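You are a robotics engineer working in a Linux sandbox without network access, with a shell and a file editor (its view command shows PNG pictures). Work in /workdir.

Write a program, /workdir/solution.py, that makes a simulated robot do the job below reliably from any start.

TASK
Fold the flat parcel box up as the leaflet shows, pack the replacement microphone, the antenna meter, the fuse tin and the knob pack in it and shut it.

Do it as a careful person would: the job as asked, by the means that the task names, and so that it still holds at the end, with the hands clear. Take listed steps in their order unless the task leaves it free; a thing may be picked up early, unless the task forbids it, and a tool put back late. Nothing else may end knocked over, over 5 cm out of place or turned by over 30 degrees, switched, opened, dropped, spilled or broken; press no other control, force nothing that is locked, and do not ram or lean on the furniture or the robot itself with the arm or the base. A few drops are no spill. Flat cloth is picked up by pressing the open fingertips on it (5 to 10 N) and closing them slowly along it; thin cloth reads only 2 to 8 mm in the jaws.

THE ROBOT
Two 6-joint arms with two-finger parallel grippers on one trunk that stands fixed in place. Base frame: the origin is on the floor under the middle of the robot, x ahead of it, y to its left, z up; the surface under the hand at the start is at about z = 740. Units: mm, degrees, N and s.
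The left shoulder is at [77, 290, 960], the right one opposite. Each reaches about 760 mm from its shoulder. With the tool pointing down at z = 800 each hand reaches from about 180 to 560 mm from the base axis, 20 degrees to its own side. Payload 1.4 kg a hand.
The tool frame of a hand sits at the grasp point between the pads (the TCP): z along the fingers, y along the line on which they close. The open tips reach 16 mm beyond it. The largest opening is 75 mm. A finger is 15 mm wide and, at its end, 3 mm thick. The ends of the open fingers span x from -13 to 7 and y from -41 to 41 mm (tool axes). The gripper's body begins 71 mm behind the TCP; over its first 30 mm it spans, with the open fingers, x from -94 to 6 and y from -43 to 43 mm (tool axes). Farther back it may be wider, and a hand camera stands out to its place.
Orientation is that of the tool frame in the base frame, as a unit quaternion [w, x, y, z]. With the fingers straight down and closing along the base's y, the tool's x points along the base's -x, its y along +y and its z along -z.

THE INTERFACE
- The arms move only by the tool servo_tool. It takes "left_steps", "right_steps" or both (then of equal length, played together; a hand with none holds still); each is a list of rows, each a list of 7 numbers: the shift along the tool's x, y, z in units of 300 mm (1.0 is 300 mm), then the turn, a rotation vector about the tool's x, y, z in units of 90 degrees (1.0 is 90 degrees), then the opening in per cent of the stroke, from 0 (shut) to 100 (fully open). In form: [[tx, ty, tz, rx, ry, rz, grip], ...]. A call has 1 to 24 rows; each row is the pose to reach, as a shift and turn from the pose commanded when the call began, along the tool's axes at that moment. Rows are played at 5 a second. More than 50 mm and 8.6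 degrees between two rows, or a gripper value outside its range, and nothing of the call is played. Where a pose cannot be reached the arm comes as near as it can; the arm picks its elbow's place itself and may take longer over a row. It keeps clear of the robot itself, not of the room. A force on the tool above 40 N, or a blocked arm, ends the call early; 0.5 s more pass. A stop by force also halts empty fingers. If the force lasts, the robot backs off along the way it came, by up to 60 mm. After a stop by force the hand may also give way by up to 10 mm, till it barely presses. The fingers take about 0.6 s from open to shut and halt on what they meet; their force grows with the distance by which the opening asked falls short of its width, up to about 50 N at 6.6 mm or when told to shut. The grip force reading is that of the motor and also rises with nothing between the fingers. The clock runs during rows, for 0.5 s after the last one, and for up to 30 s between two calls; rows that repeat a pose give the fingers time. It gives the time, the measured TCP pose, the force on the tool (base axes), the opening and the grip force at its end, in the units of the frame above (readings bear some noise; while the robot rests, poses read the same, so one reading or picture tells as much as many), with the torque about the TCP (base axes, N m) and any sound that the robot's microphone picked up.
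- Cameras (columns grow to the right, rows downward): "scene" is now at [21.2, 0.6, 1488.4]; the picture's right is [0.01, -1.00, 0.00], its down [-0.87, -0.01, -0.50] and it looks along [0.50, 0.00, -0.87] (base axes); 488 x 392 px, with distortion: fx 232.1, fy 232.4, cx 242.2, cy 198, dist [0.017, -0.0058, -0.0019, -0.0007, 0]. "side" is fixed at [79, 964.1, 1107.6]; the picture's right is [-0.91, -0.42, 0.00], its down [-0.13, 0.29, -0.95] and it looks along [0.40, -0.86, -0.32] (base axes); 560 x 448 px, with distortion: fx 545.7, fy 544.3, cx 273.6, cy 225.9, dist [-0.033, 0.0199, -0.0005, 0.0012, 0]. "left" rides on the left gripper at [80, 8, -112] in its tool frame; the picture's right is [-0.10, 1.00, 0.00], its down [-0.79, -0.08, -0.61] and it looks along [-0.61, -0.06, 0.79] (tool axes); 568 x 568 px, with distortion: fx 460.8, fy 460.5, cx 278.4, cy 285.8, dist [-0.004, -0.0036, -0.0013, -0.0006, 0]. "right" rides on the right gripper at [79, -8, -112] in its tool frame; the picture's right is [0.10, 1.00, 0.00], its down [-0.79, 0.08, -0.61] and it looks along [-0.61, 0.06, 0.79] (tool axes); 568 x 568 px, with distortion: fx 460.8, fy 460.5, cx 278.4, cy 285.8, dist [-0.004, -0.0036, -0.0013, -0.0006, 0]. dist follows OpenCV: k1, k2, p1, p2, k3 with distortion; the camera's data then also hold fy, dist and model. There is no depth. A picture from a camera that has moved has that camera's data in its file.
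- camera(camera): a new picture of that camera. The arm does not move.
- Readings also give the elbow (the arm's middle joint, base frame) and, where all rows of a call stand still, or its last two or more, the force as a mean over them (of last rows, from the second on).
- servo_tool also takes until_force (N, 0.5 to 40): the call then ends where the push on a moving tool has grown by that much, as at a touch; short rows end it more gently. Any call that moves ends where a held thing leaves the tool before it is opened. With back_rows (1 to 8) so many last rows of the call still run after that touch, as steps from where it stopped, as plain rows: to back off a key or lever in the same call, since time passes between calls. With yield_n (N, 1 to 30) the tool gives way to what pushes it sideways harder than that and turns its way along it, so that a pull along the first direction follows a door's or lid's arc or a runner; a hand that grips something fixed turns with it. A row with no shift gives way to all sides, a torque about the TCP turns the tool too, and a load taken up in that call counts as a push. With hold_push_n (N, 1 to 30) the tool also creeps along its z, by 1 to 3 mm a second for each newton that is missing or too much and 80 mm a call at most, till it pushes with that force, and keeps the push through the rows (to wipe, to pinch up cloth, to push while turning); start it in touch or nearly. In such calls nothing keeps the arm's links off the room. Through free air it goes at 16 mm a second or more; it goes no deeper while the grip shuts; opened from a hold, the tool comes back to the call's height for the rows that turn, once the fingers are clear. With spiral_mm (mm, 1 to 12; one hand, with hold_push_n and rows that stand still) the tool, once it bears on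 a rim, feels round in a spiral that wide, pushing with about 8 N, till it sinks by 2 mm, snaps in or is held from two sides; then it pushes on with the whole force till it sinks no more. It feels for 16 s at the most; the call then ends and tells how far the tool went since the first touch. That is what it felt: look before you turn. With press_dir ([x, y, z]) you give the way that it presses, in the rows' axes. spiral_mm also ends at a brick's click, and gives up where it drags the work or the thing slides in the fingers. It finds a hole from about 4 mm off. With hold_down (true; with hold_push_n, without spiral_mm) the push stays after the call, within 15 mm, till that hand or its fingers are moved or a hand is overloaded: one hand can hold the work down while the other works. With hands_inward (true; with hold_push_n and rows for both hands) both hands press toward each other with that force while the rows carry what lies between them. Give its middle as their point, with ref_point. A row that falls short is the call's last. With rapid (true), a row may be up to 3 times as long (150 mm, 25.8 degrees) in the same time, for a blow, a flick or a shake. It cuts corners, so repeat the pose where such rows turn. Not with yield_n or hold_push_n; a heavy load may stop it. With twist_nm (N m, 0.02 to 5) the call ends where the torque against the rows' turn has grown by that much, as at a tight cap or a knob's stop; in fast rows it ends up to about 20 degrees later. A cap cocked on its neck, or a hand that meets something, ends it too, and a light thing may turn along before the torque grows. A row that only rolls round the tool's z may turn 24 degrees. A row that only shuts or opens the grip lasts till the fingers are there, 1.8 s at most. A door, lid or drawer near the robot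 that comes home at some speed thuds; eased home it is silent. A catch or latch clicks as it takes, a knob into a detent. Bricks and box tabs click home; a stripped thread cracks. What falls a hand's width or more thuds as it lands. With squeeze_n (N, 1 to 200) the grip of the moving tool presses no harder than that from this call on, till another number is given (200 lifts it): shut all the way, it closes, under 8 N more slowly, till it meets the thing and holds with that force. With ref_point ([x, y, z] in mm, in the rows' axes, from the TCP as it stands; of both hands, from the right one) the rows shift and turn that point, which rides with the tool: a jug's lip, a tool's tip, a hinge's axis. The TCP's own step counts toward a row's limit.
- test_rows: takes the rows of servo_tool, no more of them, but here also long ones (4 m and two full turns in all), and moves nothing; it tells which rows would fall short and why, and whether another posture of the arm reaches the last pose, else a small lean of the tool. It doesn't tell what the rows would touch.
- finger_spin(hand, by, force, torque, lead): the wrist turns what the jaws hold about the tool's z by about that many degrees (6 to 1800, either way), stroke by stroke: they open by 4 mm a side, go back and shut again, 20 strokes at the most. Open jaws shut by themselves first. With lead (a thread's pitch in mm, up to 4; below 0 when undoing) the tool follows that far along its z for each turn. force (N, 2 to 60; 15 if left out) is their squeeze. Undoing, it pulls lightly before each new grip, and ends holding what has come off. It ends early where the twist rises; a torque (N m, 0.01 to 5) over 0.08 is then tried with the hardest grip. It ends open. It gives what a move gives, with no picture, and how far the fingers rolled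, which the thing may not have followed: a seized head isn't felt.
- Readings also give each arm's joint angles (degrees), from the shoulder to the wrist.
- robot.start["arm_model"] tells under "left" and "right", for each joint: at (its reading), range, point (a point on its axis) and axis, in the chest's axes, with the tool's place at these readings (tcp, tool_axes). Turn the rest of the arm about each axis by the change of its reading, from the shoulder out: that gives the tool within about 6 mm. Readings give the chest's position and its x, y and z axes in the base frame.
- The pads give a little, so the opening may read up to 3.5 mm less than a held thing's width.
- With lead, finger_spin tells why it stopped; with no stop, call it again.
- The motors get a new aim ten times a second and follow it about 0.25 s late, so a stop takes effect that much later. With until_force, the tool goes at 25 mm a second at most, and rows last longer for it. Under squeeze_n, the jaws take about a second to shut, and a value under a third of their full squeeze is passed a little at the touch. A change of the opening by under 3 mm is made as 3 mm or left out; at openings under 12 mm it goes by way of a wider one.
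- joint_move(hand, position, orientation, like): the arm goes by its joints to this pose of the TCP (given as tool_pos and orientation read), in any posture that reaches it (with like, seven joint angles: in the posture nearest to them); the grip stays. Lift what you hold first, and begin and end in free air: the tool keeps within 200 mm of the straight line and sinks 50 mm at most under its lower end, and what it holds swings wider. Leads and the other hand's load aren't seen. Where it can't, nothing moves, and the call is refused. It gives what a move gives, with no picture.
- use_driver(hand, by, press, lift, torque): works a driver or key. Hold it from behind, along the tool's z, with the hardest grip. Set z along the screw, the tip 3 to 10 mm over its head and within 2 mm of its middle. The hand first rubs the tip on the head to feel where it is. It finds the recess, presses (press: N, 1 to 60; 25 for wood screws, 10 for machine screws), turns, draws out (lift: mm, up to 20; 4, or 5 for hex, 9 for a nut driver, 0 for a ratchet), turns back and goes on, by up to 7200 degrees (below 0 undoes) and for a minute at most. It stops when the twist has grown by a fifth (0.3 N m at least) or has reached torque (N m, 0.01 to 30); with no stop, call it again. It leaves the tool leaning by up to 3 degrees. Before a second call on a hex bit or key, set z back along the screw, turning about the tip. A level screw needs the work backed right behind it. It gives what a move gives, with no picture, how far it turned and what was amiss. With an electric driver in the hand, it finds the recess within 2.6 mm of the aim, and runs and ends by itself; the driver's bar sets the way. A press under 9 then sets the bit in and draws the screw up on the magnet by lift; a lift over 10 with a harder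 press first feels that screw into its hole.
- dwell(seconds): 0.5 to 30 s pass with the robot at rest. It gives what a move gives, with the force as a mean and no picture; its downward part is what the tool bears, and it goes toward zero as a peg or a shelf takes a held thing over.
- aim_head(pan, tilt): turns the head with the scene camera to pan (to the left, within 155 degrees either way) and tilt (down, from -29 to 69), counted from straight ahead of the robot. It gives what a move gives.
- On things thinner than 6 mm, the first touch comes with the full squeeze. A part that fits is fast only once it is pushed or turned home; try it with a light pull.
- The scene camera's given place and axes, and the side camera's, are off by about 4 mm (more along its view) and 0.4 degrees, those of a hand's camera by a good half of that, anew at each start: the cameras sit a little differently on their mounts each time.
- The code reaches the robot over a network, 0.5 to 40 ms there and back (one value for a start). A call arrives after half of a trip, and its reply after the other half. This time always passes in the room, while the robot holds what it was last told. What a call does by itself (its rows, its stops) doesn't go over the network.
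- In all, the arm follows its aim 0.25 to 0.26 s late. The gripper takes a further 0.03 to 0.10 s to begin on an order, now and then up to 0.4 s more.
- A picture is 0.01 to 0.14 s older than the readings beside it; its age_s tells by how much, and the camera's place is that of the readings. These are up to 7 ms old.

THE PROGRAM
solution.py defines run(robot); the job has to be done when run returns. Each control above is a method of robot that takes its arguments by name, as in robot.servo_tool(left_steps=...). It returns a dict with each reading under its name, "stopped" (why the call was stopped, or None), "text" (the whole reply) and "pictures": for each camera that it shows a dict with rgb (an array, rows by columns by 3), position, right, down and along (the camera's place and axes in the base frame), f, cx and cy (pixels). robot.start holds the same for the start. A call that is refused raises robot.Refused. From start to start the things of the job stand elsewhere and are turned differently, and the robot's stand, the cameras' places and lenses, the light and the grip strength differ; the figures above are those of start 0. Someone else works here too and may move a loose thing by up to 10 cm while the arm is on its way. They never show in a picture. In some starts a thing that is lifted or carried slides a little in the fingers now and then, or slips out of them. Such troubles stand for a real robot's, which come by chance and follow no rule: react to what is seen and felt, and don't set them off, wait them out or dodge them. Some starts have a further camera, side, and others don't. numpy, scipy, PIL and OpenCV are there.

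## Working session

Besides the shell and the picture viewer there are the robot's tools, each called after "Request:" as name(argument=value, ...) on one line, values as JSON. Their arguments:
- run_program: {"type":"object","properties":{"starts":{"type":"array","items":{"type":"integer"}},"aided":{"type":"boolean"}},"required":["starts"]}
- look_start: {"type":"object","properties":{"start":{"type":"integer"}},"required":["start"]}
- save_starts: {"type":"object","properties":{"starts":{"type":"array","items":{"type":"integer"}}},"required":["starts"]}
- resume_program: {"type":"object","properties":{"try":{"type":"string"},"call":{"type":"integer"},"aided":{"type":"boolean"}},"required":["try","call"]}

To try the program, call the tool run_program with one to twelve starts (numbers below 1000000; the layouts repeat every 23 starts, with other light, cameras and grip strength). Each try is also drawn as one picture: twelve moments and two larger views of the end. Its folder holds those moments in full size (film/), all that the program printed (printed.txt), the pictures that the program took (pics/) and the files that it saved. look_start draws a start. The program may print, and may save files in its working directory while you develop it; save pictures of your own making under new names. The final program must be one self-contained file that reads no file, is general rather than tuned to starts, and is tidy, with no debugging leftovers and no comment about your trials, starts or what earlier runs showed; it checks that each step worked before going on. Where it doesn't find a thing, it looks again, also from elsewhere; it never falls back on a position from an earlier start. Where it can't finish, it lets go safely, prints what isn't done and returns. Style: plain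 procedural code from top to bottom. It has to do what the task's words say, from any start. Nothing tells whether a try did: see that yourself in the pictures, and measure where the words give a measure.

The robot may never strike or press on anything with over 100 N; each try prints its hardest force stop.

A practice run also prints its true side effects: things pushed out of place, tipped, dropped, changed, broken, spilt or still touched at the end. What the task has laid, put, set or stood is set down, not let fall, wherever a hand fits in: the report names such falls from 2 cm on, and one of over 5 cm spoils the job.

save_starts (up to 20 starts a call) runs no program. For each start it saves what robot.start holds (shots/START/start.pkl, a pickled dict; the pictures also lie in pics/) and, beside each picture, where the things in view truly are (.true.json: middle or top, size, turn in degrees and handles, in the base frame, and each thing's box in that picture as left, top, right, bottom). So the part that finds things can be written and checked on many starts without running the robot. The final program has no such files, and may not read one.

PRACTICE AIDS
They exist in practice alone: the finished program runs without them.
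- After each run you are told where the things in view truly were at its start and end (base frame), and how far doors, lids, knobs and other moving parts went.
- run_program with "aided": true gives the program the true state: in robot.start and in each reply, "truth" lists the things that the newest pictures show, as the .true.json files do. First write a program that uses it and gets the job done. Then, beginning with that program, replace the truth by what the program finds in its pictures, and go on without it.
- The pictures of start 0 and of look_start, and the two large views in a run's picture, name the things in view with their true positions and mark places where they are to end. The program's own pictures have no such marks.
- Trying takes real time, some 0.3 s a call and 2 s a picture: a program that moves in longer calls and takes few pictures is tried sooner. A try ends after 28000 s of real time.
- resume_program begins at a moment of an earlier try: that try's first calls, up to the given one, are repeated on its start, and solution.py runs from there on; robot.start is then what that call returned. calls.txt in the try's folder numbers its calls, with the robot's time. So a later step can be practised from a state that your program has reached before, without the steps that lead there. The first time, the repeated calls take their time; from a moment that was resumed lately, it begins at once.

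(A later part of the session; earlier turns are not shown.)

```bash
cd /workdir; cat src/a_kin.py src/b_move.py
```

```text
"""Fold the flat parcel box, pack the four things in it and shut it."""
import cv2
import numpy as np
from scipy.ndimage import gaussian_filter, gaussian_filter1d, map_coordinates
from scipy.optimize import least_squares
from scipy.spatial import cKDTree
from scipy.spatial.transform import Rotation

# ---------------------------------------------------------------- geometry

X, Y, Z = np.eye(3)
DOWN = np.diag([-1., 1., -1.])
SIDE = {'left': 1, 'right': -1}
LIMITS = np.array([[-148, 173], [-88, 118], [24, 175], [-88, 88], [2, 178], [-118, 118]], float)
STIFFNESS = np.array([80., 80, 80, 10, 10, 10])      # N m per radian
FRICTION = np.array([.47, 1.3, .85, .8, .8, .8])     # degrees by which a joint trails its aim
BACKLASH = np.array([.17, 0, 0, .05, .1, .16])
TIP = np.array([.5, 0, 16])                          # middle of the finger ends, tool frame
HULL = np.array([[x, y * s, z] for s in (-1, 1) for x, y, z in
                 [(0, 41, 16), (-94, 62, -52), (7, 62, -52), (98, 26, -100), (-94, 43, -110)]], float)
TABLE = 740.


def unit(v):
    return np.asarray(v, float) / np.linalg.norm(v)


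def turn(vector):
    """Rotation matrix of a rotation vector in degrees."""
    return cv2.Rodrigues(np.radians(np.asarray(vector, float)))[0]


def rot(axis, degrees):
    return turn(unit(axis) * degrees)


def turn_of(R):
    return np.degrees(Rotation.from_matrix(R).as_rotvec())


def frame(z, x):
    """Tool axes with the fingers along z and the camera's side toward x."""
    z = unit(z)
    x = unit(x - z * np.dot(x, z))
    return np.array([x, np.cross(z, x), z]).T


def forward(hand, q):
    """TCP, tool axes, joint places and joint axes at the joint angles q."""
    s = SIDE[hand]
    R = rot(Z, -s * q[0])
    p1 = np.array([60., 300 * s, 960])
    p2 = p1 + R[:, 0] * 20
    axes = [-s * Z, R[:, 1], R[:, 1], R[:, 1]]
    R = R @ rot(Y, q[1])
    p3 = p2 + R[:, 2] * 264
    R = R @ rot(Y, q[2] - 90)
    p4 = p3 + R @ [245, 0, 60]
    R = R @ rot(Y, q[3] - 90)
    p5 = p4 - R[:, 2] * 74
    axes.append(s * R[:, 0])
    R = R @ rot(X, s * (q[4] - 90))
    axes.append(s * R[:, 2])
    R = R @ rot(Z, s * q[5])
    return p5 + R @ [-44, 0, -166.3], R @ DOWN, np.array([p1, p2, p3, p4, p5, p5]), np.array(axes)


def inverse(hand, p, R):
    """Joint angles for a tool pose, and the room left to the nearest limit (below 0: out of reach)."""
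    s = SIDE[hand]
    wrist = p - 44 * R[:, 0] - 166.3 * R[:, 2] - [60, 300 * s, 960]
    azimuth = np.degrees(np.arctan2(wrist[1], wrist[0]))
    M = rot(Z, -azimuth) @ R @ DOWN
    lean = np.degrees(np.arcsin(np.clip(-M[1, 2], -1, 1)))
    pitch = np.degrees(np.arctan2(M[0, 2], M[2, 2]))
    M = rot(X, -lean) @ rot(Y, -pitch) @ M
    r = np.hypot(wrist[0], wrist[1]) - 20 + 74 * np.sin(np.radians(pitch))
    z = wrist[2] + 74 * np.cos(np.radians(pitch))
    span, fore = np.hypot(r, z), np.hypot(245, 60)
    bend = np.arccos(np.clip((span ** 2 - 264 ** 2 - fore ** 2) / (2 * 264 * fore), -1, 1))
    q2 = np.degrees(np.arctan2(r, z) - np.arctan2(fore * np.sin(bend), 264 + fore * np.cos(bend)))
    q3 = np.degrees(bend + np.arctan2(60, 245))
    q = np.array([-s * azimuth, q2, q3, pitch + 180 - q2 - q3, 90 + s * lean,
                  s * np.degrees(np.arctan2(M[1, 0], M[0, 0]))])
    return q, min((q - LIMITS[:, 0]).min(), (LIMITS[:, 1] - q).min(), (260 + fore - span) / 2 - 3)


def balls(hand, q, gap):
    """The arm as a set of balls: their middles and radii."""
    p, R, places, axes = forward(hand, q)
    tool = lambda *point: p + R @ point
    rods = [(places[1], places[2], 45, 6), (places[2], places[2], 60, 1), (places[2], places[3], 40, 7),
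            (places[3], places[4], 38, 3), (places[4], places[4] + axes[4] * SIDE[hand] * 62, 36, 3),
            (tool(-44, 0, -90), tool(-44, 0, -170), 32, 4), (tool(0, 0, -125), tool(82, 0, -118), 22, 4)]
    rods += [(tool(x, -27, -87), tool(x, 27, -87), 21, 3) for x in (-10, -44, -78)]
    for s in (-1, 1):
        rods += [(tool(0, s * gap / 2, 8), tool(-30, s * (gap / 2 + 4), -32), 13, 4),
                 (tool(-8, s * (gap / 2 + 9), -54), tool(-78, s * (gap / 2 + 9), -60), 17, 4)]
    return (np.vstack([np.linspace(a, b, n) for a, b, radius, n in rods]),
            np.concatenate([[radius] * n for a, b, radius, n in rods]))

# ---------------------------------------------------------------- moving

S = {}       # the robot, its newest readings and what is known of the room
ARM = {}     # for each hand: its calibration and what it was last told


class GiveUp(Exception):
    pass


def call(name, **arguments):
    reply = getattr(S['robot'], name)(**arguments)
    S['read'] = {**S['read'], **reply}
    S['clicks'] += str(reply.get('heard')).count('click')
    return reply


def motors(hand):
    return np.delete(np.array(S['read'][hand + '_joint angles'], float), 2)


def joints(hand):
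    return motors(hand) - BACKLASH * np.clip((ARM[hand]['told'] - motors(hand)) / .2, -1, 1)


def opening(hand):
    return S['read'][hand + '_opening']


def true_pose(hand, q):
    p, R = forward(hand, q + ARM[hand]['offset'])[:2]
    return p + ARM[hand]['shift'], R


def solve(hand, p, R):
    """Joint readings at which the tool truly has this pose, and the room to the limits."""
    q, room = inverse(hand, p - ARM[hand]['shift'], R)
    q = q - ARM[hand]['offset']
    return q, min(room + 3, (q - LIMITS[:, 0]).min(), (LIMITS[:, 1] - q).min())


def nearest(hand, p, R, point):
    """Joint readings that bring a tool point to p, with the tool turned as nearly to R as the joints allow."""
    q, room = solve(hand, p - R @ point, R)
    if room > 2:
        return q

    def errors(q):
        at, axes = true_pose(hand, q)
        return np.r_[at + axes @ point - p, turn_of(axes @ R.T) / 4]

    offset = ARM[hand]['offset']
    low, high = LIMITS[:, 0] + np.maximum(2, -1 - offset), LIMITS[:, 1] - np.maximum(2, offset - 1)
    fit = least_squares(errors, np.clip(q, low + .1, high - .1), bounds=(low, high))
    S['eased'] = max(S.get('eased', 0), 4 * np.abs(fit.fun).max())
    if np.abs(fit.fun).max() > 4:
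        raise GiveUp('a pose is out of the %s arm\'s reach' % hand)
    return fit.x


def where(hand, point=TIP):
    p, R = true_pose(hand, joints(hand))
    return p + R @ point


def arm_gap(readings, gaps):
    """The room between the two arms at these joint readings and openings."""
    (a, r), (b, s) = (balls(hand, readings[hand] + ARM[hand]['offset'], gaps[hand]) for hand in SIDE)
    apart = a[:, None] - b + ARM['left']['shift'] - ARM['right']['shift']
    return (np.linalg.norm(apart, axis=2) - r[:, None] - s).min()


def yielding(hand, q, force, point):
    """By how many degrees the soft joints must be overdriven to push with this force at a tool point."""
    p, R, places, axes = forward(hand, q)
    return np.degrees((np.cross(p + R @ point - places, force) * axes).sum(1) / 1000 / STIFFNESS)


def take_over(hand):
    """Start planning from where the arm stands."""
    q = motors(hand)
    ARM[hand].update(q=q, told=q, way=np.zeros(6), push=np.zeros(6), force=np.zeros(3))


def anchor(hand):
    """After a stop it is not known what the arm was last told: tell it to stay where it is."""
    arm, read = ARM[hand], S['read']
    arm.update(told=motors(hand), adrift=False)
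    try:
        call('joint_move', hand=hand, position=read[hand + '_tool_pos'], orientation=read[hand + '_orientation'],
             like=read[hand + '_joint angles'])
    except S['robot'].Refused as reason:
        print('   anchor refused', reason)
        arm['adrift'] = True


def begin(robot):
    S.update(robot=robot, read=dict(robot.start), clicks=0, gains={}, items={}, box=np.zeros(3),
             fold={name: 0. for name in PANELS if name != 'base'})
    for hand in SIDE:
        ARM[hand] = dict(offset=np.zeros(6), shift=np.zeros(3), mount=np.zeros(6), grip=100., adrift=False,
                         lead=FRICTION.copy(), sag=np.zeros(6))
        take_over(hand)


def aim(hand, q, push, grip):
    """One row: the joint aims that bring the arm to q against its friction."""
    arm = ARM[hand]
    arm['way'] = np.clip(arm['way'] + (q + push - arm['q'] - arm['push']) / .15, -1, 1)
    arm.update(q=q, push=push)
    told = q + arm['lead'] * arm['way'] + arm['sag'] + push
    return np.clip(told, LIMITS[:, 0] + .7, LIMITS[:, 1] - .7), grip, q


def plan(hand, stops, point=TIP, step=35., angle=7., gap=None, force=(0, 0, 0), rest=0, rows=1):
    """Rows that carry a tool point in straight lines through stops, each a place and tool axes."""
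    arm = ARM[hand]
    p0, R0 = true_pose(hand, arm['q'])
    p0, push0, poses = p0 + R0 @ point, arm['push'], []
    for p, R in stops:
        p, R = p0 if p is None else p, R0 if R is None else R
        spin = turn_of(R0.T @ R)
        n = int(np.ceil(max(np.linalg.norm(p - p0) / step, np.linalg.norm(spin) / angle, rows)))
        poses += [(p0 + (p - p0) * i / n, R0 @ turn(spin * i / n)) for i in range(1, n + 1)]
        p0, R0 = p, R
    path = [nearest(hand, p, R, point) for p, R in poses]
    grip = arm['grip'] if gap is None else gap / .75
    aims, arm['force'] = [], np.array(force, float)
    for i, q in enumerate(path):
        share = min(1., (i + 1) / min(len(path), max(rows, 3)))
        push = push0 * (1 - share) + yielding(hand, q, arm['force'], point) * share
        aims.append(aim(hand, q, push, grip))
    return aims + aims[-1:] * rest


def play(plans, **options):
    """Play the rows of one hand or of both. Tells whether all of them ran."""
    queue = {hand: [] for hand in plans}
    last = {hand: ARM[hand]['told'] for hand in plans}
    for i in range(max(map(len, plans.values()))):
        rows = {hand: plans[hand][min(i, len(plans[hand]) - 1)] for hand in plans}
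        room = arm_gap({hand: rows[hand][2] if hand in rows else ARM[hand]['q'] for hand in SIDE},
                       {hand: max(rows[hand][1] * .75 if hand in rows else 0, opening(hand)) for hand in SIDE})
        S['room'] = min(S.get('room', 999), room)
        if room < 0:
            for hand in plans:
                ARM[hand]['q'] = motors(hand)
            raise GiveUp('the arms would touch')
        pairs = [(forward(hand, last[hand]), forward(hand, rows[hand][0])) for hand in plans]
        n = int(max(max(np.linalg.norm(b[0] - a[0]) / 44, np.linalg.norm(turn_of(a[1].T @ b[1])) / 7.8)
                    for a, b in pairs)) + 1
        for hand, (q, grip, _) in rows.items():
            queue[hand] += [(last[hand] + (q - last[hand]) * j / n, grip) for j in range(1, n + 1)]
            last[hand] = q
    for first in range(0, max(map(len, queue.values())), 20):
        steps = {}
        for hand in plans:
            p0, R0 = forward(hand, ARM[hand]['told'])[:2]
            steps[hand + '_steps'] = []
            for q, grip in queue[hand][first:first + 20]:
                p, R = forward(hand, q)[:2]
                row = [*R0.T @ (p - p0) / 300, *turn_of(R0.T @ R) / 90, np.clip(grip, 0, 100)]
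                steps[hand + '_steps'].append([float(value) for value in row])
                ARM[hand].update(told=q, grip=grip)
        reply = call('servo_tool', **steps, **options)
        if reply['stopped'] or any('out of reach' in key for key in reply):
            S['stop'] = str(reply['stopped'])
            for hand in plans:
                take_over(hand)
            for hand in SIDE if reply['stopped'] else plans:
                anchor(hand)
                if ARM[hand]['force'].any():
                    move(hand, (None, None), force=ARM[hand]['force'], rows=3)
            return False
    return True


def move(hand, *stops, squeeze=None, **how):
    """Plan and play. The robot also stops when the card merely slides in the fingers: then go on."""
    for _ in range(3):
        if play({hand: plan(hand, stops, **how)}, **({'squeeze_n': squeeze} if squeeze else {})):
            return True
        if 'left the tool' not in S['stop'] or len(stops) > 1:
            break
    return False


def steer(hand, stop, point=TIP, most=6., **how):
    """A short move against a springy load: what the arm falls short by raises the push of the next one."""
    arm = ARM[hand]
    move(hand, stop, point=point, force=arm['force'], **how)
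    p, R = true_pose(hand, arm['q'])
    miss = p + R @ point - where(hand, point)
    p, R, places, axes = forward(hand, arm['q'])
    levers = np.cross(axes, p + R @ point - places)
    give = levers.T @ (levers / STIFFNESS[:, None]) / 1000
    force = arm['force'] + .7 * np.linalg.solve(give + np.eye(3) * .7, miss)
    arm['force'] = force * min(1., most / max(np.linalg.norm(force), 1e-9))
    return miss


def sweep_joints(hand, goal, gap=None):
    """Rows that go to these joint readings by the joints."""
    arm = ARM[hand]
    grip, arm['force'] = arm['grip'] if gap is None else gap / .75, np.zeros(3)
    path = np.linspace(arm['q'], goal, int(np.abs(goal - arm['q']).max() / 7) + 2)
    return [aim(hand, q, np.zeros(6), grip) for q in path[1:]]


def settle(hand, point=TIP, within=1.):
    """In free air, learn the joints' friction and sag till the arm stands where it should."""
    arm = ARM[hand]
    play({hand: [aim(hand, arm['q'], arm['push'], arm['grip'])]})
    for _ in range(4):
        p, R = true_pose(hand, arm['q'])
        miss = arm['q'] - joints(hand)
        if np.linalg.norm(p + R @ point - where(hand, point)) < within and np.abs(miss).max() < .45:
            break
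        off = np.abs(miss) > [.09, .09, .09, .17, .17, .25]
        lesson = np.clip(miss, -.6, .6) * (np.abs(arm['way']) > .9) * off
        arm['lead'] = np.clip(arm['lead'] + lesson * arm['way'] / 2, .6 * FRICTION, 1.5 * FRICTION)
        arm['sag'] = np.clip(arm['sag'] + lesson / 2, -1.2, 1.2)
        arm['way'] = np.where(off, np.sign(miss), arm['way'])
        play({hand: [aim(hand, arm['q'], arm['push'], arm['grip'])] * 2})
```

```bash
cd /workdir; cat src/c_see.py
```

```text
# ---------------------------------------------------------------- the box

def mirrored(half):
    return half + [(-u, v) for u, v in half[::-1]]


# Box frame: u away from the robot, v toward the lid, z up from the table.
# Each panel: its parent, a point of its crease, the crease's axis and its outline on the flat blank.
PANELS = {
    'base': (None, None, None, mirrored([(96.5, -79), (96.5, 79)])),
    'front': ('base', (0, -79), (-1, 0), mirrored([(97, -140.2), (97, -79)])),
    'top': ('front', (0, -140.2), (-1, 0), mirrored([(93.7, -146.7), (93.7, -140.2)])),
    'inner': ('top', (0, -146.7), (-1, 0), mirrored(
        [(37, -205.5), (38, -208.5), (68, -208.5), (69, -205.5), (91, -205.5), (93.5, -146.7)])),
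    'back': ('base', (0, 79), (1, 0), mirrored([(97, 79), (97, 140.2)])),
    'lid': ('back', (0, 140.2), (1, 0), mirrored([(91.5, 140.2), (91.5, 288.3)])),
    'flap': ('lid', (0, 288.3), (1, 0), mirrored([(87, 288.3), (76, 341.3)])),
}
for end, e in (('near', -1), ('far', 1)):
    PANELS[end + ' side'] = ('base', (96.5 * e, 0), (0, -e),
                             [(u * e, v) for u, v in [(96.5, -75.8), (157.6, -75.8), (157.6, 75.8), (96.5, 75.8)]])
    for wall, w in (('front', -1), ('back', 1)):
        PANELS['%s %s ear' % (end, wall)] = (end + ' side', (0, 75.8 * w), (w, 0), [
            (u * e, v * w) for u, v in [(99, 75.8), (155.5, 75.8), (155.5, 115), (145.5, 135.6), (99, 135.6)]])
    PANELS[end + ' wing'] = ('lid', (91.5 * e, 0), (0, -e), [(u * e, v) for u, v in [
        (91.5, 146.5), (102, 148), (114, 156), (128, 174), (145, 204), (145, 261), (91.5, 282)]])
BLANK = np.array(mirrored([
    (0, -205.5), (37, -205.5), (38, -208.5), (68, -208.5), (69, -205.5), (91, -205.5), (93.7, -140.2),
    (97, -140.2), (97, -135.6), (145.5, -135.6), (155.5, -115), (155.5, -75.8), (157.6, -75.8), (157.6, 75.8),
    (155.5, 75.8), (155.5, 115), (145.5, 135.6), (97, 135.6), (97, 140.2), (91.5, 140.2), (91.5, 146.5),
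    (102, 148), (114, 156), (128, 174), (145, 204), (145, 261), (91.5, 282), (91.5, 288.3), (87, 288.3),
    (76, 341.3), (0, 341.3)]))
CREASES = [[(-96, -79), (96, -79)], [(-96, 79), (96, 79)], [(-96, 140.2), (96, 140.2)], [(-90, 288.3), (90, 288.3)]]
for e in (-1, 1):
    CREASES += [[(96.5 * e, -76), (96.5 * e, 76)], [(91.5 * e, 150), (91.5 * e, 280)],
                [(36 * e, -71.4), (70 * e, -71.4)]]
    for w in (-1, 1):
        CREASES += [[(100 * e, 75.8 * w), (154 * e, 75.8 * w)], [(98.3 * e, 78 * w), (98.3 * e, 134 * w)]]
CARD = 2.7
CARD_COLOUR = np.array([174., 142, 104])


def heading(pose=None):
    return rot(Z, (S['box'] if pose is None else pose)[2])


def way(u, v, z):
    return heading() @ [u, v, z]


def to_room(points, pose=None):
    pose = S['box'] if pose is None else pose
    return np.asarray(points, float) @ heading(pose).T + [pose[0], pose[1], TABLE]


def place(u, v, z):
    return to_room([u, v, z])


def folded(name, fold):
    """The turn and shift that bring a panel of the flat blank to its place, with the creases at these angles."""
    parent, point, axis, outline = PANELS[name]
    if parent is None:
        return np.eye(3), 1.5 * Z
    R, shift = folded(parent, fold)
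    bend, point = rot([*axis, 0], fold[name]), np.r_[point, 0]
    return R @ bend, shift + R @ (point - bend @ point)


def on_panel(name, point, along, camera, **angles):
    """A tool pose given on a panel of the flat blank: its place, the fingers' direction and the camera's side."""
    R, shift = folded(name, {**S['fold'], **angles})
    return to_room(R @ point + shift), frame(heading() @ R @ along, heading() @ R @ camera)


def along_line(corners, step):
    """Points along a line of corners on the flat blank, with the normal to the right of each."""
    points, normals = [], []
    corners = np.asarray(corners, float)
    for a, b in zip(corners[:-1], corners[1:]):
        length = np.linalg.norm(b - a)
        for s in np.arange(3, length - 2.9, step) if length >= 8 else []:
            points.append([*a + (b - a) * s / length, CARD])
            normals.append([(b - a)[1] / length, -(b - a)[0] / length, 0])
    return np.array(points), np.array(normals)


# ---------------------------------------------------------------- cameras

NAILS = np.array([[5.9, -39.2, 15], [5.9, 39.2, 15]])      # the open fingers' corners that the camera sees


def hand_mount(hand, error):
    s = SIDE[hand]
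    right = unit([-.098 * s, .995, 0])
    along = unit([-.6126, -.06 * s, .7882])
    return error[:3] + [80, 8 * s, -112.3], turn(error[3:]) @ np.array([right, np.cross(along, right), along]).T


def hand_camera(hand, q, arm=None):
    """True place and axes of a hand's camera at the joint readings q."""
    arm = arm or ARM[hand]
    p, R = forward(hand, q + arm['offset'])[:2]
    spot, axes = hand_mount(hand, arm['mount'])
    return p + arm['shift'] + R @ spot, R @ axes


def nudged(camera, by):
    """A camera shifted and turned about a point near the fingertips."""
    p, C = camera
    R = turn(by[3:])
    return p + 140 * (C[:, 2] - R @ C[:, 2]) + by[:3], R @ C


def project(picture, points, camera=None):
    p, C = camera or picture['camera']
    local = (points - p) @ C
    depth = np.maximum(local[..., 2], 1.)
    x, y = np.clip(local[..., 0] / depth, -2, 2), np.clip(local[..., 1] / depth, -2, 2)
    k1, k2, p1, p2, k3 = picture['dist']
    r2 = x * x + y * y
    bulge = 1 + r2 * (k1 + r2 * (k2 + r2 * k3))
    return np.stack([picture['f'] * (x * bulge + 2 * p1 * x * y + p2 * (r2 + 2 * x * x)) + picture['cx'],
                     picture['fy'] * (y * bulge + p1 * (r2 + 2 * y * y) + 2 * p2 * x * y) + picture['cy']], -1)


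def prepare(picture, name, arms):
    """A picture with its camera's true place, its colours and the parts of it that the robot hides."""
    rgb = gaussian_filter(picture['rgb'].astype(np.float32), (.8, .8, 0)) * S['gains'].get(name, 1)
    light = rgb.mean(-1)
    axes = np.array([picture['right'], picture['down'], picture['along']]).T
    picture = dict(picture, name=name, arms=arms, smooth=rgb, light=np.log(light + 5),
                   brown=(rgb[..., 0] - rgb[..., 2]) / (light + 15),
                   camera=hand_camera(name, arms[name][0]) if name in SIDE else (np.array(picture['position']), axes))
    picture['hidden'] = covered(picture)
    size = .25 if name in SIDE else 1
    picture['card'] = cv2.resize(card_mask(picture), None, fx=size, fy=size, interpolation=cv2.INTER_AREA)
    return picture


def balance(picture):
    """Gains that give the card, the warmest large thing on the table, the same colour in every camera."""
    xs, ys = np.arange(220, 700, 6.), np.arange(-150, 700, 6.)
    rgb = overhead(picture, picture['smooth'] * (picture['hidden'] == 0)[..., None], xs, ys)
    rgb = rgb[rgb.min(-1) > 25]
    if len(rgb) > 300:
        warmth = np.log(rgb[:, 0] / rgb[:, 2])
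        card = np.median(rgb[np.abs(warmth - np.percentile(warmth, 92)) < .1], axis=0)
        S['gains'][picture['name']] = np.float32(CARD_COLOUR / card * card.mean() / CARD_COLOUR.mean())


def photo(name):
    picture = call('camera', camera=name)['pictures'][name]
    arms = {hand: (joints(hand), opening(hand)) for hand in SIDE}
    if name not in S['gains']:
        balance(prepare(picture, name, arms))
    return prepare(picture, name, arms)


def sample(image, pixels):
    return map_coordinates(image, [pixels[..., 1], pixels[..., 0]], order=1, mode='nearest')


def in_view(picture, pixels, border=6):
    return ((pixels > border) & (pixels < np.array(picture['light'].shape[::-1]) - 1 - border)).all(-1)


def card_mask(picture):
    """+1 where the picture shows card, -1 where it shows something else, 0 where the fingers hide it."""
    return np.where(picture['hidden'] > 0, 0, np.where(picture['brown'] > .33, 1, -1)).astype(np.float32)


def overhead(picture, image, xs, ys, height=0.):
    """An image redrawn as seen from above, one pixel for each of the places xs by ys."""
    grid = np.stack(np.meshgrid(xs, ys, [TABLE + height], indexing='ij'), -1)[:, :, 0]
    pixels = project(picture, grid).astype(np.float32)
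    return cv2.remap(image, pixels[..., 0], pixels[..., 1], cv2.INTER_LINEAR)


def match_box(picture, yaws):
    """The pose at which the box's outline best covers the card in a picture, and the share covered."""
    xs, ys = np.arange(-300, 1200, 4.), np.arange(-900, 1300, 4.)
    seen, eye = overhead(picture, card_mask(picture), xs, ys, CARD), picture['camera'][0]
    best = (-np.inf, None)
    for yaw in yaws:
        shape = np.zeros((191, 191), np.uint8)
        for R, shift, rim in zip(*panel_frames([*S['box'][:2], yaw], S['fold']), RIMS):
            rays = rim @ R.T + shift - eye
            corners = (eye + rays * (TABLE + CARD - eye[2]) / rays[:, 2:])[:, :2] - S['box'][:2]
            cv2.fillPoly(shape, [np.round(corners[:, ::-1] / 4 + 95).astype(np.int32)], 1)
        pattern = 2. * shape - cv2.dilate(shape, np.ones((11, 11)))
        score = cv2.matchTemplate(seen, pattern.astype(np.float32), cv2.TM_CCORR) / shape.sum()
        i, j = np.unravel_index(score.argmax(), score.shape)
        best = max(best, (score[i, j], (xs[i + 95], ys[j + 95], yaw)), key=lambda pair: pair[0])
    return np.array(best[1], float), best[0]


def find_marks(picture, camera, points, normals, reach, line):
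    """Search across the blank's rim (or, with line, its creases) for where the picture shows it."""
    at = project(picture, points, camera)
    tangent = project(picture, points + np.cross(Z, normals), camera) - at
    tangent /= np.linalg.norm(tangent, axis=1, keepdims=True) + 1e-9
    across = tangent[:, ::-1] * [1, -1]
    across *= np.sign(((project(picture, points + normals, camera) - at) * across).sum(1, keepdims=True))
    s = np.arange(-reach - 6, reach + 6.1, .5)
    strip = (at[:, None, None] + across[:, None, None] * s[:, None, None]
             + tangent[:, None, None] * np.arange(-3, 3.1, 1.5)[:, None])
    if line:
        strength = gaussian_filter1d(sample(picture['light'], strip).mean(-1), 5, order=2) / .0003
    else:
        card = picture['brown'] * np.exp(picture['light'] / 2)
        strength = -gaussian_filter1d(sample(card, strip).mean(-1), 2, order=1) / .12
    strength[sample(picture['hidden'], strip).any(-1)] = 0
    strength[:, :12] = strength[:, -12:] = 0
    k = (strength * np.exp(-.5 * (s / reach) ** 2)).argmax(1)
    before, peak, after = (strength[np.arange(len(k)), k + i] for i in (-1, 0, 1))
    good = in_view(picture, at) & (peak > 1) & (np.minimum(before, after) > 0)
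    shift = s[k] + np.clip((after - before) / np.maximum(2 * peak - before - after, 1e-6), -2, 2) / 4
    return good, at + across * shift[:, None], across * (.6 if line else 1)


def blank_marks(picture, camera, pose, reach):
    """Points of the flat blank, the pixels where they are seen and the direction in which that is known."""
    groups = [along_line(BLANK, 4)]
    if reach <= 12 and picture['name'] in SIDE:
        groups.append([np.vstack(part) for part in zip(*(along_line(line, 6) for line in CREASES))])
    found = []
    for line, (points, normals) in enumerate(groups):
        good, pixels, across = find_marks(picture, camera, to_room(points, pose), normals @ heading(pose).T, reach, line)
        found.append((points[good], pixels[good], across[good]))
    return [np.vstack(part) for part in zip(*found)]


def misfit(picture, camera, pose, marks):
    points, pixels, across = marks
    return ((project(picture, to_room(points, pose), camera) - pixels) * across).sum(1)


def fit_view(picture, pose):
    """Marks of the flat blank in a hand's picture whose camera may be some degrees off, or None."""
    weights = picture['card']
    rim = to_room(along_line(BLANK, 4)[0], pose)
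    trials = []
    for spin in range(-9, 10, 3):
        camera = nudged(picture['camera'], np.r_[0, 0, 0, picture['camera'][1][:, 2] * spin])
        shape = np.zeros(np.array(weights.shape) + 48, np.uint8)
        cv2.fillPoly(shape, [np.round(project(picture, rim, camera) / 4 + 24).astype(np.int32)], 1)
        score = cv2.matchTemplate(shape.astype(np.float32), weights, cv2.TM_CCORR)
        trials.append((score.max(), spin, np.array(np.unravel_index(score.argmax(), score.shape)) - 24))
    _, spin, shift = max(trials, key=lambda trial: trial[0])
    p, C = picture['camera']
    tilt = C @ [-np.degrees(4 * shift[0] / picture['f']), np.degrees(4 * shift[1] / picture['f']), spin]
    by = np.r_[140 * (turn(tilt) @ C[:, 2] - C[:, 2]), tilt]
    for reach in (24, 16, 12, 8, 5, 4):
        marks = blank_marks(picture, nudged(picture['camera'], by), pose, reach)
        by = least_squares(lambda x: np.r_[misfit(picture, nudged(picture['camera'], x), pose, marks),
                                           x[:3] / 10, x[3:] / 4],
                           by, loss='cauchy', f_scale=max(.7, reach / 6)).x
    errors = np.abs(misfit(picture, nudged(picture['camera'], by), pose, marks))
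    return marks if len(errors) > 90 and np.median(errors) < .5 else None


def find_nails(hand, pictures):
    """The pixels of the open fingers' corners, from several pictures with changing background."""
    if len(pictures) < 4:
        return None
    light = np.percentile([picture['smooth'].mean(-1) for picture in pictures], 70, axis=0)
    seen = []
    for x, y in project(pictures[0], NAILS, hand_mount(hand, np.zeros(6))).astype(int):
        patch = cv2.resize(light[y - 30:y + 40, x - 30:x + 30], None, fx=4, fy=4, interpolation=cv2.INTER_CUBIC)
        dark, bright = np.percentile(patch, 5), np.median(patch[:20])
        rows, columns = np.nonzero(patch < (dark + bright) / 2)
        if bright < 2 * dark or rows.min() < 8:
            return None
        top = rows <= rows.min() + 10
        seen.append([x - 30.4 + columns[top].mean() / 4, y - 30.4 + rows.min() / 4])
    return hand, pictures[0], np.array(seen)


def calibrate(hands, views):
    """Fit the joints' offsets, the arms' places, the cameras' mounts and the blank's pose to the views."""
    spread = np.r_[[1.] * 3, [3.] * 3, 12, 2.5, 8, [1.5] * 3, [.25] * 3]

    nails = [find_nails(hand, [picture for picture, marks in views if picture['name'] == hand]) for hand in hands]
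    nails = [found for found in nails if found]

    def unpack(x):
        return {hand: dict(offset=y[:6], shift=y[6:9], mount=y[9:])
                for hand, y in zip(hands, x[3:].reshape(-1, 15))}

    def errors(x):
        arms = unpack(x)
        parts = [misfit(picture, hand_camera(picture['name'], picture['arms'][picture['name']][0], arms[picture['name']]), x[:3], marks)
                 for picture, marks in views if picture['name'] in hands]
        parts += [8 * (project(picture, NAILS, hand_mount(hand, arms[hand]['mount'])) - seen).ravel()
                  for hand, picture, seen in nails]
        known = np.r_[(x[:3] - S['first seen']) / [6, 6, 1], (x[3:].reshape(-1, 15) / spread).ravel()]
        return np.r_[np.concatenate(parts) / 8, known]

    x = np.r_[S['box'], np.concatenate([ARM[hand][key] for hand in hands for key in ('offset', 'shift', 'mount')])]
    x = least_squares(errors, x, loss='soft_l1').x
    S['box'] = x[:3]
    for hand, values in unpack(x).items():
        ARM[hand].update(values)
    return np.median(np.abs(errors(x))) * 8
```

```bash
cd /workdir; cat src/cc_track.py src/cd_things.py
```

```text
# ---------------------------------------------------------------- following the box as it is folded

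NAMES = list(PANELS)
CUT, CREASE, SLOT = range(3)


def outline_marks():
    """Points on the panels' edges: panel, kind, place on the flat blank and outward normal."""
    rows = [(0, SLOT, u * e, -71.4, 0, 1) for u in range(40, 68, 6) for e in (-1, 1)]
    for index, (name, (parent, point, axis, outline)) in enumerate(PANELS.items()):
        corners = np.array(outline, float)
        hinges = [(other, np.array(panel[1]), np.array(panel[2])) for other, panel in PANELS.items()
                  if name in (other, panel[0]) and panel[0]]
        for a, b in zip(corners, np.roll(corners, -1, 0)):
            length = np.linalg.norm(b - a)
            normal = np.array([b[1] - a[1], a[0] - b[0]]) / max(length, 1e-9)
            normal *= np.sign(cv2.contourArea(corners.astype(np.float32), True))
            for share in (np.arange(int(length / 6)) + .5) / max(int(length / 6), 1) if length > 9 else []:
                p = a + (b - a) * share
                on = [other for other, at, axis in hinges if abs((p - at) @ axis[::-1]) < .1
                      and cv2.pointPolygonTest(np.array(PANELS[other][3], np.float32), tuple(p), True) > -.2]
                if on in ([], [name]):
                    rows.append((index, CREASE if on else CUT, *p, *normal))
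    rows = np.array(rows)
    level = np.zeros((len(rows), 1))
    return rows[:, 0].astype(int), rows[:, 1], np.c_[rows[:, 2:4], level], np.c_[rows[:, 4:], level]


MARK_PANEL, MARK_KIND, MARK_POINT, MARK_NORMAL = outline_marks()
STENCILS = [cv2.fillPoly(np.zeros((700, 700), np.uint8), [np.round(np.array(panel[3]) + 350).astype(np.int32)], 1)
            for panel in PANELS.values()]


def panel_frames(pose, fold):
    """For every panel, the turn and shift from the flat blank to its place in the room."""
    frames = {'base': (heading(pose), to_room(1.5 * Z, pose))}
    for name, (parent, point, axis, outline) in list(PANELS.items())[1:]:
        R, shift = frames[parent]
        bend, point = turn(np.r_[axis, 0] * fold[name]), np.r_[point, 0]
        frames[name] = R @ bend, shift + R @ (point - bend @ point)
    return [np.array(part) for part in zip(*frames.values())]


def lay(frames, panels, points, shifted=True):
    return np.einsum('nij,nj->ni', frames[0][panels], points) + shifted * frames[1][panels]


def covered(picture):
    """Where the robot's own hands and arms hide the room in a picture."""
    mask = np.zeros(picture['light'].shape, np.uint8)
    for hand, (q, gap) in picture['arms'].items():
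        if hand == picture['name']:
            mount = hand_mount(hand, ARM[hand]['mount'])
            finger = [(17, -7, 3), (-20, -36, 9), (-54, -62, 23), (-72, -62, 23)]
            for s in (-1, 1):
                for pair in zip(finger[:-1], finger[1:]):
                    corners = [(x, s * (gap / 2 + y), z) for z, back, thick in pair for x in (7, back) for y in (0, thick)]
                    cv2.fillConvexPoly(mask, cv2.convexHull(project(picture, np.array(corners), mount).astype(np.int32)), 1)
            mask[int(picture['cy']) + 134:] = 1
        else:
            middles, radii = balls(hand, q + ARM[hand]['offset'], gap)
            middles = middles + ARM[hand]['shift']
            depths = (middles - picture['camera'][0]) @ picture['camera'][1][:, 2]
            for at, radius, depth in zip(project(picture, middles).astype(int), radii, depths):
                if depth > 40:
                    cv2.circle(mask, tuple(at.tolist()), int((radius + 5) * picture['f'] / depth), 1, -1)
    return cv2.dilate(mask, np.ones((9, 9) if picture['name'] in SIDE else (3, 3)))


def visible_marks(picture, camera, frames, fold, chosen):
    """Of the chosen marks, those in sight: their numbers, places on the blank, pixels, directions and looks."""
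    index = np.nonzero(chosen)[0]
    panels, kinds, outward = MARK_PANEL[index], MARK_KIND[index], MARK_NORMAL[index]
    eyes = np.einsum('nji,nj->ni', frames[0], camera[0] - frames[1])
    faces = np.sign(eyes[:, 2])
    parents = np.array([NAMES.index(panel[0] or 'base') for panel in PANELS.values()])[panels]
    half = np.radians([fold.get(name, 0.) for name in NAMES])[panels, None] / 2
    inside = (faces[panels] > 0) & (faces[parents] > 0)
    crease = kinds == CREASE
    flat = crease & (np.abs(half[:, 0]) < .1) & (faces[panels] == faces[parents])
    bisector = np.cos(half) * Z - np.sin(half) * outward
    offset = np.where(crease[:, None], bisector * np.where(inside[:, None], 1 / np.cos(np.minimum(half, 1)), -1),
                      faces[panels, None] * Z)
    points = MARK_POINT[index] + 1.5 * offset
    places = lay(frames, panels, points)
    rays = np.einsum('mji,nj->mni', frames[0], places - camera[0])
    share = -eyes[:, 2, None] / np.where(np.abs(rays[..., 2]) < 1e-6, 1e-6, rays[..., 2])
    hits = np.clip(eyes[:, None, :2] + share[..., None] * rays[..., :2] + 350.5, 0, 699).astype(int)
    hidden = np.zeros(len(index), bool)
    for panel, stencil in enumerate(STENCILS):
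        hidden |= ((stencil[hits[panel, :, 1], hits[panel, :, 0]] > 0) & (share[panel] > 0) & (panels != panel)
                   & ((1 - share[panel]) * np.linalg.norm(rays[panel], axis=1) > 1) & ~(crease & (parents == panel)))
    at = project(picture, places, camera)
    tangent = project(picture, lay(frames, panels, points + np.cross(Z, outward)), camera) - at
    scale = np.linalg.norm(tangent, axis=1, keepdims=True) + 1e-9
    across = tangent[:, ::-1] * [1, -1] / scale
    away = np.where((crease & ~flat)[:, None], -bisector, outward)
    across *= np.sign(((project(picture, lay(frames, panels, points + away), camera) - at) * across).sum(1) + 1e-9)[:, None]
    band = ((project(picture, lay(frames, panels, points - 3 * offset), camera) - at) * across).sum(1)
    keep = ~hidden & in_view(picture, at) & (sample(picture['hidden'], at) == 0) & ((places - camera[0]) @ camera[1][:, 2] > 30)
    parts = dict(index=index, points=points, at=at, across=across, band=np.maximum(band, 0) * (kinds == CUT),
                 line=flat | (kinds == SLOT), rim=(kinds == CUT) | (crease & (faces[panels] != faces[parents])),
                 length=3 * scale[:, 0])
    return {key: part[keep] for key, part in parts.items()}


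def profiles(picture, marks, reach):
    """How much the picture looks like each mark's edge, at every half pixel across it."""
    s = np.arange(-reach - 5, reach + 5.1, .5)
    along = marks['across'][:, ::-1] * [1, -1] * np.clip(marks['length'], 1.5, 8)[:, None]
    strip = (marks['at'][:, None, None] + marks['across'][:, None, None] * s[:, None, None]
             + along[:, None, None] * np.linspace(-1, 1, 5)[:, None])
    outer = strip + (marks['across'] * marks['band'][:, None])[:, None, None]
    slope = lambda key, pixels: gaussian_filter1d(sample(picture[key], pixels).mean(-1), 1.5, order=1) * 2
    step = (np.tanh(np.abs(slope('light', strip)) / .08) + np.tanh(np.abs(slope('light', outer)) / .08)) / 2
    rim = np.tanh(np.maximum(-slope('brown', outer), 0) / .08)
    line = np.tanh(np.maximum(gaussian_filter1d(sample(picture['light'], strip).mean(-1), 4, order=2), 0) / .0012)
    score = np.where(marks['line'][:, None], .7 * line, .7 * step + rim * marks['rim'][:, None]) - .25
    score[sample(picture['hidden'], strip[:, :, 2]) > 0] = 0
    return s[10:-10], score[:, 10:-10]


RIMS = [np.c_[points, np.zeros(len(points))] for points in (
    np.vstack([np.linspace(a, b, int(np.linalg.norm(np.subtract(b, a)) / 15) + 1, endpoint=False)
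               for a, b in zip(panel[3], panel[3][1:] + panel[3][:1])]) for panel in PANELS.values())]


def moved_by(creases):
    """Which marks lie on panels that these creases move."""
    def hangs(name):
        return name in creases or (name != 'base' and hangs(PANELS[name][0]))
    return np.array([hangs(name) for name in NAMES])[MARK_PANEL]


def likeness(picture, camera, pose, fold, chosen, weight):
    """How well the box, so placed and folded, explains the edges and the card's colour in a picture."""
    frames = panel_frames(pose, fold)
    marks = visible_marks(picture, camera, frames, fold, chosen)
    score = 0.
    if len(marks['at']):
        s, found = profiles(picture, marks, 4 if picture['name'] in SIDE else 1)
        found = ((found + .25) * np.exp(-.5 * (s / s[-1]) ** 2)).max(1)
        score = weight * np.where(MARK_KIND[marks['index']] == CUT, np.interp(found, (.15, .55, 1.4), (-1.5, 0, 1)),
                                  np.interp(found, (.05, .28, 1.2), (-1, 0, 1))).sum()
    shrink = len(picture['card']) / len(picture['light'])
    shape = np.zeros(picture['card'].shape, np.uint8)
    for R, shift, rim in zip(*frames, RIMS):
        pixels = (project(picture, rim @ R.T + shift, camera) + .5) * shrink - .5
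        cv2.fillPoly(shape, [np.round(pixels * 8).astype(np.int32)], 1, shift=3)
    return score + (.15 if shrink < 1 else .3) * picture['card'][shape > 0].sum()


def shift_box(picture, pose, fold, chosen, spread):
    """The pose within some spread of the given one at which most of the box's edges fall on the picture's."""
    camera, frames = picture['camera'], panel_frames(pose, fold)
    marks = visible_marks(picture, camera, frames, fold, chosen)
    if len(marks['at']) < 12:
        return pose
    places = lay(frames, MARK_PANEL[marks['index']], marks['points'])
    middle = places.mean(0)
    slopes = np.array([((project(picture, places + step, camera) - marks['at']) * marks['across']).sum(1)
                       for step in (X, Y, np.radians(np.cross(Z, places - middle)))])
    steps = np.linspace(-2.5, 2.5, 31) * spread
    trials = np.stack(np.meshgrid(steps, steps, steps[::3] / 5), -1).reshape(-1, 3)
    s, found = profiles(picture, marks, int(min(np.abs(trials @ slopes).max(), 80)) + 2)
    found = gaussian_filter1d(found, max(1., np.abs(slopes[:2]).mean() * spread / 4))
    cells = np.clip(np.round((trials @ slopes - s[0]) * 2).astype(int), 0, len(s) - 1)
    score = found[np.arange(len(found)), cells].sum(1) - ((trials * [1, 1, 5] / spread) ** 2).sum(1)
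    dx, dy, spin = trials[score.argmax()]
    return np.r_[(rot(Z, spin) @ (to_room(0 * Z, pose) - middle) + middle)[:2] + [dx, dy], pose[2] + spin]


def scan_creases(picture, camera, pose, fold, ranges):
    """The angles within these ranges that fit best. A crease and the one that hangs on it are tried together."""
    fold = dict(fold)
    for name in [name for name in NAMES if name in ranges]:
        group = [name] + [other for other in ranges if (name, other) in (('back', 'lid'), ('front', 'inner'))]
        chosen = moved_by(group)
        spans = [ranges[key] for key in group]
        for count in (9, 7, 7) if len(group) > 1 else (int(np.ptp(spans) / 2) + 3, 5):
            grids = [np.linspace(*span, count) for span in spans]
            trials = np.stack(np.meshgrid(*grids), -1).reshape(-1, len(group))
            if len(group) > 1 and name == 'back':
                trials[:, 1] -= trials[:, 0] - trials[:, 0].mean()
            weight = min(1., 2.5 / (grids[0][1] - grids[0][0])) ** 2
            scores = [likeness(picture, camera, pose, {**fold, **dict(zip(group, trial))}, chosen, weight)
                      - 1e-3 * np.abs(trial - [fold[key] for key in group]).sum() for trial in trials]
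            best = trials[np.argmax(scores)]
            spans = [(angle - 1.3 * (grid[1] - grid[0]), angle + 1.3 * (grid[1] - grid[0])) for angle, grid in zip(best, grids)]
        fold.update(zip(group, best))
    return fold


def fit_box(picture, pose, fold, ranges, spread):
    """Fit the box's pose and its creases' angles to a picture."""
    loose = [name for name in NAMES if name in ranges or (abs(fold.get(name, 0)) > 5 and name not in ('top', 'inner'))]
    before = np.r_[pose, 0, 0, 0, [fold[name] for name in loose]]
    doubt = np.r_[spread, spread, spread / 5, 2, .6, .6, [np.ptp(ranges[name]) / 3 if name in ranges else 1.5 for name in loose]]
    unpack = lambda x: (nudged(picture['camera'], np.r_[0, 0, x[3:6], 0]), x[:3], {**fold, **dict(zip(loose, x[6:]))})
    x = before.copy()
    x[:3] = shift_box(picture, pose, fold, ~moved_by(ranges), spread)
    scale = 1. if picture['name'] in SIDE else .4
    for attempt in range(2):
        angles = scan_creases(picture, *unpack(x), ranges)
        x[6:] = [angles[name] for name in loose]
        for reach in 7 * scale, 4 * scale, 3 * scale:
            camera, at, angles = unpack(x)
            marks = visible_marks(picture, camera, panel_frames(at, angles), angles, MARK_PANEL >= 0)
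            if len(marks['at']) < 10:
                return None
            s, found = profiles(picture, marks, round(reach))
            k = (found * np.exp(-.5 * (s / reach) ** 2)).argmax(1)
            strength = np.clip(found[np.arange(len(k)), k], 0, 1)
            seen = marks['at'] + marks['across'] * s[k, None]

            def errors(x):
                camera, at, angles = unpack(x)
                places = lay(panel_frames(at, angles), MARK_PANEL[marks['index']], marks['points'])
                misses = ((project(picture, places, camera) - seen) * marks['across']).sum(1) / scale / 1.5
                return np.r_[np.arcsinh(misses) * np.sqrt(strength) / 2, (x - before) / doubt]

            fit = least_squares(errors, x, max_nfev=8)
            x = fit.x
    camera, at, angles = unpack(x)
    matched = found[:, np.abs(s) <= 2 * scale].max(1) > .15
    unsure = np.sqrt(np.diag(np.linalg.inv(fit.jac.T @ fit.jac)))
    shares = {name: matched[moved_by([name])[marks['index']]] for name in ranges}
    return dict(pose=at, fold=angles, camera=camera, lift=x[3], share=matched.mean(), count=matched.sum(),
                unsure=dict(zip(loose, unsure[6:]), pose=unsure[:2].max()),
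                shares={name: part.sum() / max(len(part), 6) for name, part in shares.items()})


# ---------------------------------------------------------------- the table, the leaflet and the things to pack

def oblong(start, end, half):
    return [(start, -half), (end, -half), (end, half), (start, half)]


# Each thing: its length, width and height, the outline of its body and that of a pale patch on its top.
SHAPES = {
    'fuse tin': ((58, 38, 18), oblong(-29, 29, 19), None),
    'knob pack': ((66, 40, 20), oblong(-33, 33, 20), None),
    'microphone': ((78, 48, 24), [(-38.5, -11), (-31, -18.2), (24, -22.5), (33, -18.5), (38.5, -10), (38.5, 10),
                                  (33, 18.5), (24, 22.5), (-31, 18.2), (-38.5, 11)], oblong(3, 29, 17)),
    'antenna meter': ((86, 44, 22), oblong(-35, 35, 22), oblong(0, 31, 18)),
}
ITEMS = dict(SHAPES)      # the same for the things as they lie now
DARK = ['microphone', 'antenna meter']


def postures(name):
    """A thing's shapes as it lies upright, on its side and upside down."""
    (length, width, height), outline, patch = SHAPES[name]
    end = max(outline)[0]
    shapes = [SHAPES[name], ((length, height, width), oblong(-end, end, height / 2), None)]
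    return shapes + [((length, width, height), outline, None)] if patch else shapes


def find_table(picture):
    """The x of the table's near edge and the y of its right edge."""
    tint, (x, y) = np.log(picture['smooth'] + 8), S['box'][:2]
    xs, ys = np.arange(x - 120, x + 260, 3.), np.arange(y - 310, y - 670, -3.)
    olive = np.median(overhead(picture, tint[..., 1] - tint[..., 2], xs, ys), axis=0)
    right = ys[gaussian_filter1d(olive, 3, order=1, mode='nearest').argmax()]
    xs, ys = np.arange(x - 90, 140, -3.), np.arange(right + 10, y - 170, 3.)
    slope = gaussian_filter1d(overhead(picture, tint, xs, ys), 1, axis=0, order=1)
    strength = np.linalg.norm(np.clip(0, *np.percentile(slope, (30, 70), axis=1)), axis=1)
    return xs[np.argmax(strength >= .3 * strength.max())], right


def find_leaflet(picture):
    """The two ends of the leaflet's foot, the right one first, or None."""
    xs, ys = np.arange(S['box'][0] + 100, 1000, 3.), np.arange(-250, 800, 3.)
    pale = overhead(picture, picture['smooth'].min(-1) * (picture['hidden'] == 0), xs, ys)
    white = cv2.morphologyEx((pale > .72 * np.percentile(pale, 97)).astype(np.uint8), cv2.MORPH_CLOSE, np.ones((5, 5)))
    count, labels, stats = cv2.connectedComponentsWithStats(white)[:3]
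    if count < 2 or stats[1:, 4].max() < 1500:
        return None
    sheet = labels == 1 + stats[1:, 4].argmax()
    rim = np.c_[xs[sheet.argmax(0)], ys][sheet.any(0)]
    trials = [(np.abs(rim[:, 0] - x - slope * (rim[:, 1] - y)) < 5)
              for x, y in rim[::4] for slope in np.arange(-.4, .41, .02)]
    foot = rim[max(trials, key=np.sum)]
    line = np.polyfit(foot[:, 1], foot[:, 0], 1)
    return np.array([[np.polyval(line, y), y] for y in (foot[0, 1], foot[-1, 1])])


def corners_of(name, pose, margin=0.):
    """The eight corners of a thing that lies on the table."""
    length, width, height = ITEMS[name][0]
    return to_room([[*corner, z] for z in (0, height)
                    for corner in oblong(-length / 2 - margin, length / 2 + margin, width / 2 + margin)], pose)


def blot(picture, mask, points):
    cv2.fillConvexPoly(mask, cv2.convexHull(np.round(project(picture, points)).astype(np.int32)), 1)


def box_shape(picture, margin=5):
    """Where the box is in a picture."""
    mask = np.zeros(picture['light'].shape, np.uint8)
    for R, shift, rim in zip(*panel_frames(S['box'], S['fold']), RIMS):
        blot(picture, mask, rim @ R.T + shift)
    return cv2.dilate(mask, np.ones((margin, margin)))


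def colours(picture, name, skip):
    """The picture's colours against the table's, and how much each pixel has those of a thing."""
    tint = np.log(picture['smooth'] + 12)
    grey = (skip == 0) & (np.ptp(tint, axis=-1) < .3)
    tint -= np.median(tint[grey], axis=0) if grey.any() else 0
    red, green, blue = np.moveaxis(tint, -1, 0)
    reds, yellows, cards = np.clip([(red - green - .35) / .3, (green - blue - .45) / .2, (red - blue - .3) / .15], 0, 1)
    dark = .4 * np.clip(np.abs(green) / .4, 0, 1) * (1 - cards) - cards
    hue = {'fuse tin': reds - yellows, 'knob pack': yellows - reds}.get(name, dark)
    return np.dstack([tint, hue * (1 - skip)]).astype(np.float32)


def rim_of(outline):
    """Points along a closed outline, with their outward normals."""
    points, normals = along_line(outline + outline[:1], 4)
    return points * [1, 1, 0], normals


def match_item(picture, name, shape, centre, reach, yaws, skip, floor):
    """The pose within reach of a place at which a thing's edges and colours best fit a picture, and how well."""
    (length, width, height), outline, patch = shape
    step = 1. if picture['name'] in SIDE else 2.
    count, border = 2 * int(reach / step) + 1, int(48 / step)
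    span = (np.arange(count + 2 * border) - count // 2 - border) * step
    layers, bins = colours(picture, name, skip), np.radians(np.arange(0, 360, 15))
    edges, rises = {}, []
    for z in floor, floor + height:
        view = overhead(picture, layers, centre[0] + span, centre[1] + span, z)
        seen = overhead(picture, 1 - skip.astype(np.float32), centre[0] + span, centre[1] + span, z) > .99
        down, right = (cv2.Sobel(view[..., :3], -1, axis, 1 - axis) / 4 for axis in (0, 1))
        slopes = [down * np.cos(angle) + right * np.sin(angle) for angle in bins[:12]]
        sizes = np.linalg.norm(slopes, axis=-1)
        contrast = np.maximum(sizes - .7 * np.roll(sizes, 6, 0), 0)
        edges[z] = np.where(seen, contrast / (contrast + .25), .08)
    rises = np.sign(np.sum(slopes, axis=-1)) * edges[z]

    def gather(images, points, normals):
        cells = np.round(points[:, :2] / step).astype(int) + border
        kinds = np.round(np.degrees(np.arctan2(normals[:, 1], normals[:, 0])) / 15).astype(int) % len(images)
        return sum(images[k][i:i + count, j:j + count] for k, (i, j) in zip(kinds, cells))

    eye = picture['camera'][0] - np.r_[centre[:2], TABLE]
    inside = np.array([[u, v, 0] for u in np.linspace(-.38, .38, 7) * length for v in np.linspace(-.35, .35, 4) * width])
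    falls, best = np.r_[-rises, rises], (-np.inf, None)
    for yaw in yaws:
        R = rot(Z, yaw)
        points, normals = (part @ R.T for part in rim_of(outline))
        facing = ((eye - points) * normals).sum(1) > 0
        score = (gather(edges[z], points, normals) + gather(edges[floor], points[facing], normals[facing])) / (len(points) + facing.sum())
        if patch:
            points, normals = (part @ R.T for part in rim_of(patch))
            score = .6 * score + .4 * gather(falls, points, normals) / len(points)
        score = score + .5 * gather([view[..., 3]], inside @ R.T, inside) / len(inside)
        cell = np.unravel_index(score.argmax(), score.shape)
        best = max(best, (score[cell], np.r_[centre[:2] + span[border:][list(cell)], yaw]), key=lambda pair: pair[0])
    return best[1], best[0]


def fit_item(picture, name, centre, reach, skip, floor=0., shape=None):
    shape = shape or ITEMS[name]
    pose, score = match_item(picture, name, shape, centre, reach, range(0, 360 if shape[2] else 180, 6), skip, floor)
    return match_item(picture, name, shape, pose, 6, pose[2] + np.arange(-5, 6), skip, floor)


def spot_items(picture, names):
    """Where the scene camera sees these things on the table."""
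    near, right = S['table']
    inside = np.zeros(picture['light'].shape, np.uint8)
    blot(picture, inside, np.array([[x, y, TABLE + z] for x in (near - 8, 760) for y in (right - 8, 300) for z in (0, 20)]))
    skip = (1 - inside) | picture['hidden'] | box_shape(picture)
    blot(picture, skip, leaflet_points(15))
    clear, found = skip.copy(), {}
    for name in set(S['items']) - set(names):
        blot(picture, skip, corners_of(name, S['items'][name], 4))
    for name in [name for name in ITEMS if name in names]:
        pose, score = fit_item(picture, name, np.array([(near + 740) / 2, right + 250]), 290, skip)
        print('   spot', name, pose, round(score, 2))
        if score > (.42 if name in DARK else .62):
            found[name] = pose
            blot(picture, skip, corners_of(name, pose, 4))
    if set(DARK) <= set(found):
        fits = {(name, at): fit_item(picture, name, found[at], 12, clear) for name in DARK for at in DARK}
        order = max(DARK, DARK[::-1], key=lambda order: sum(fits[pair][1] for pair in zip(DARK, order)))
        found.update({name: fits[name, at][0] for name, at in zip(DARK, order)})
    return found


def leaflet_points(margin=0.):
    """Points on the leaflet, which leans back from its foot."""
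    a, b = np.c_[S['leaflet'], [TABLE, TABLE]]
    along = unit(b - a)
    slope = np.cross(along, Z) * np.cos(np.radians(55)) + Z * np.sin(np.radians(55))
    return np.vstack([np.linspace(a - margin * along, b + margin * along, 22) + s * slope
                      for s in np.linspace(-margin, 310 + margin, 16)])
```

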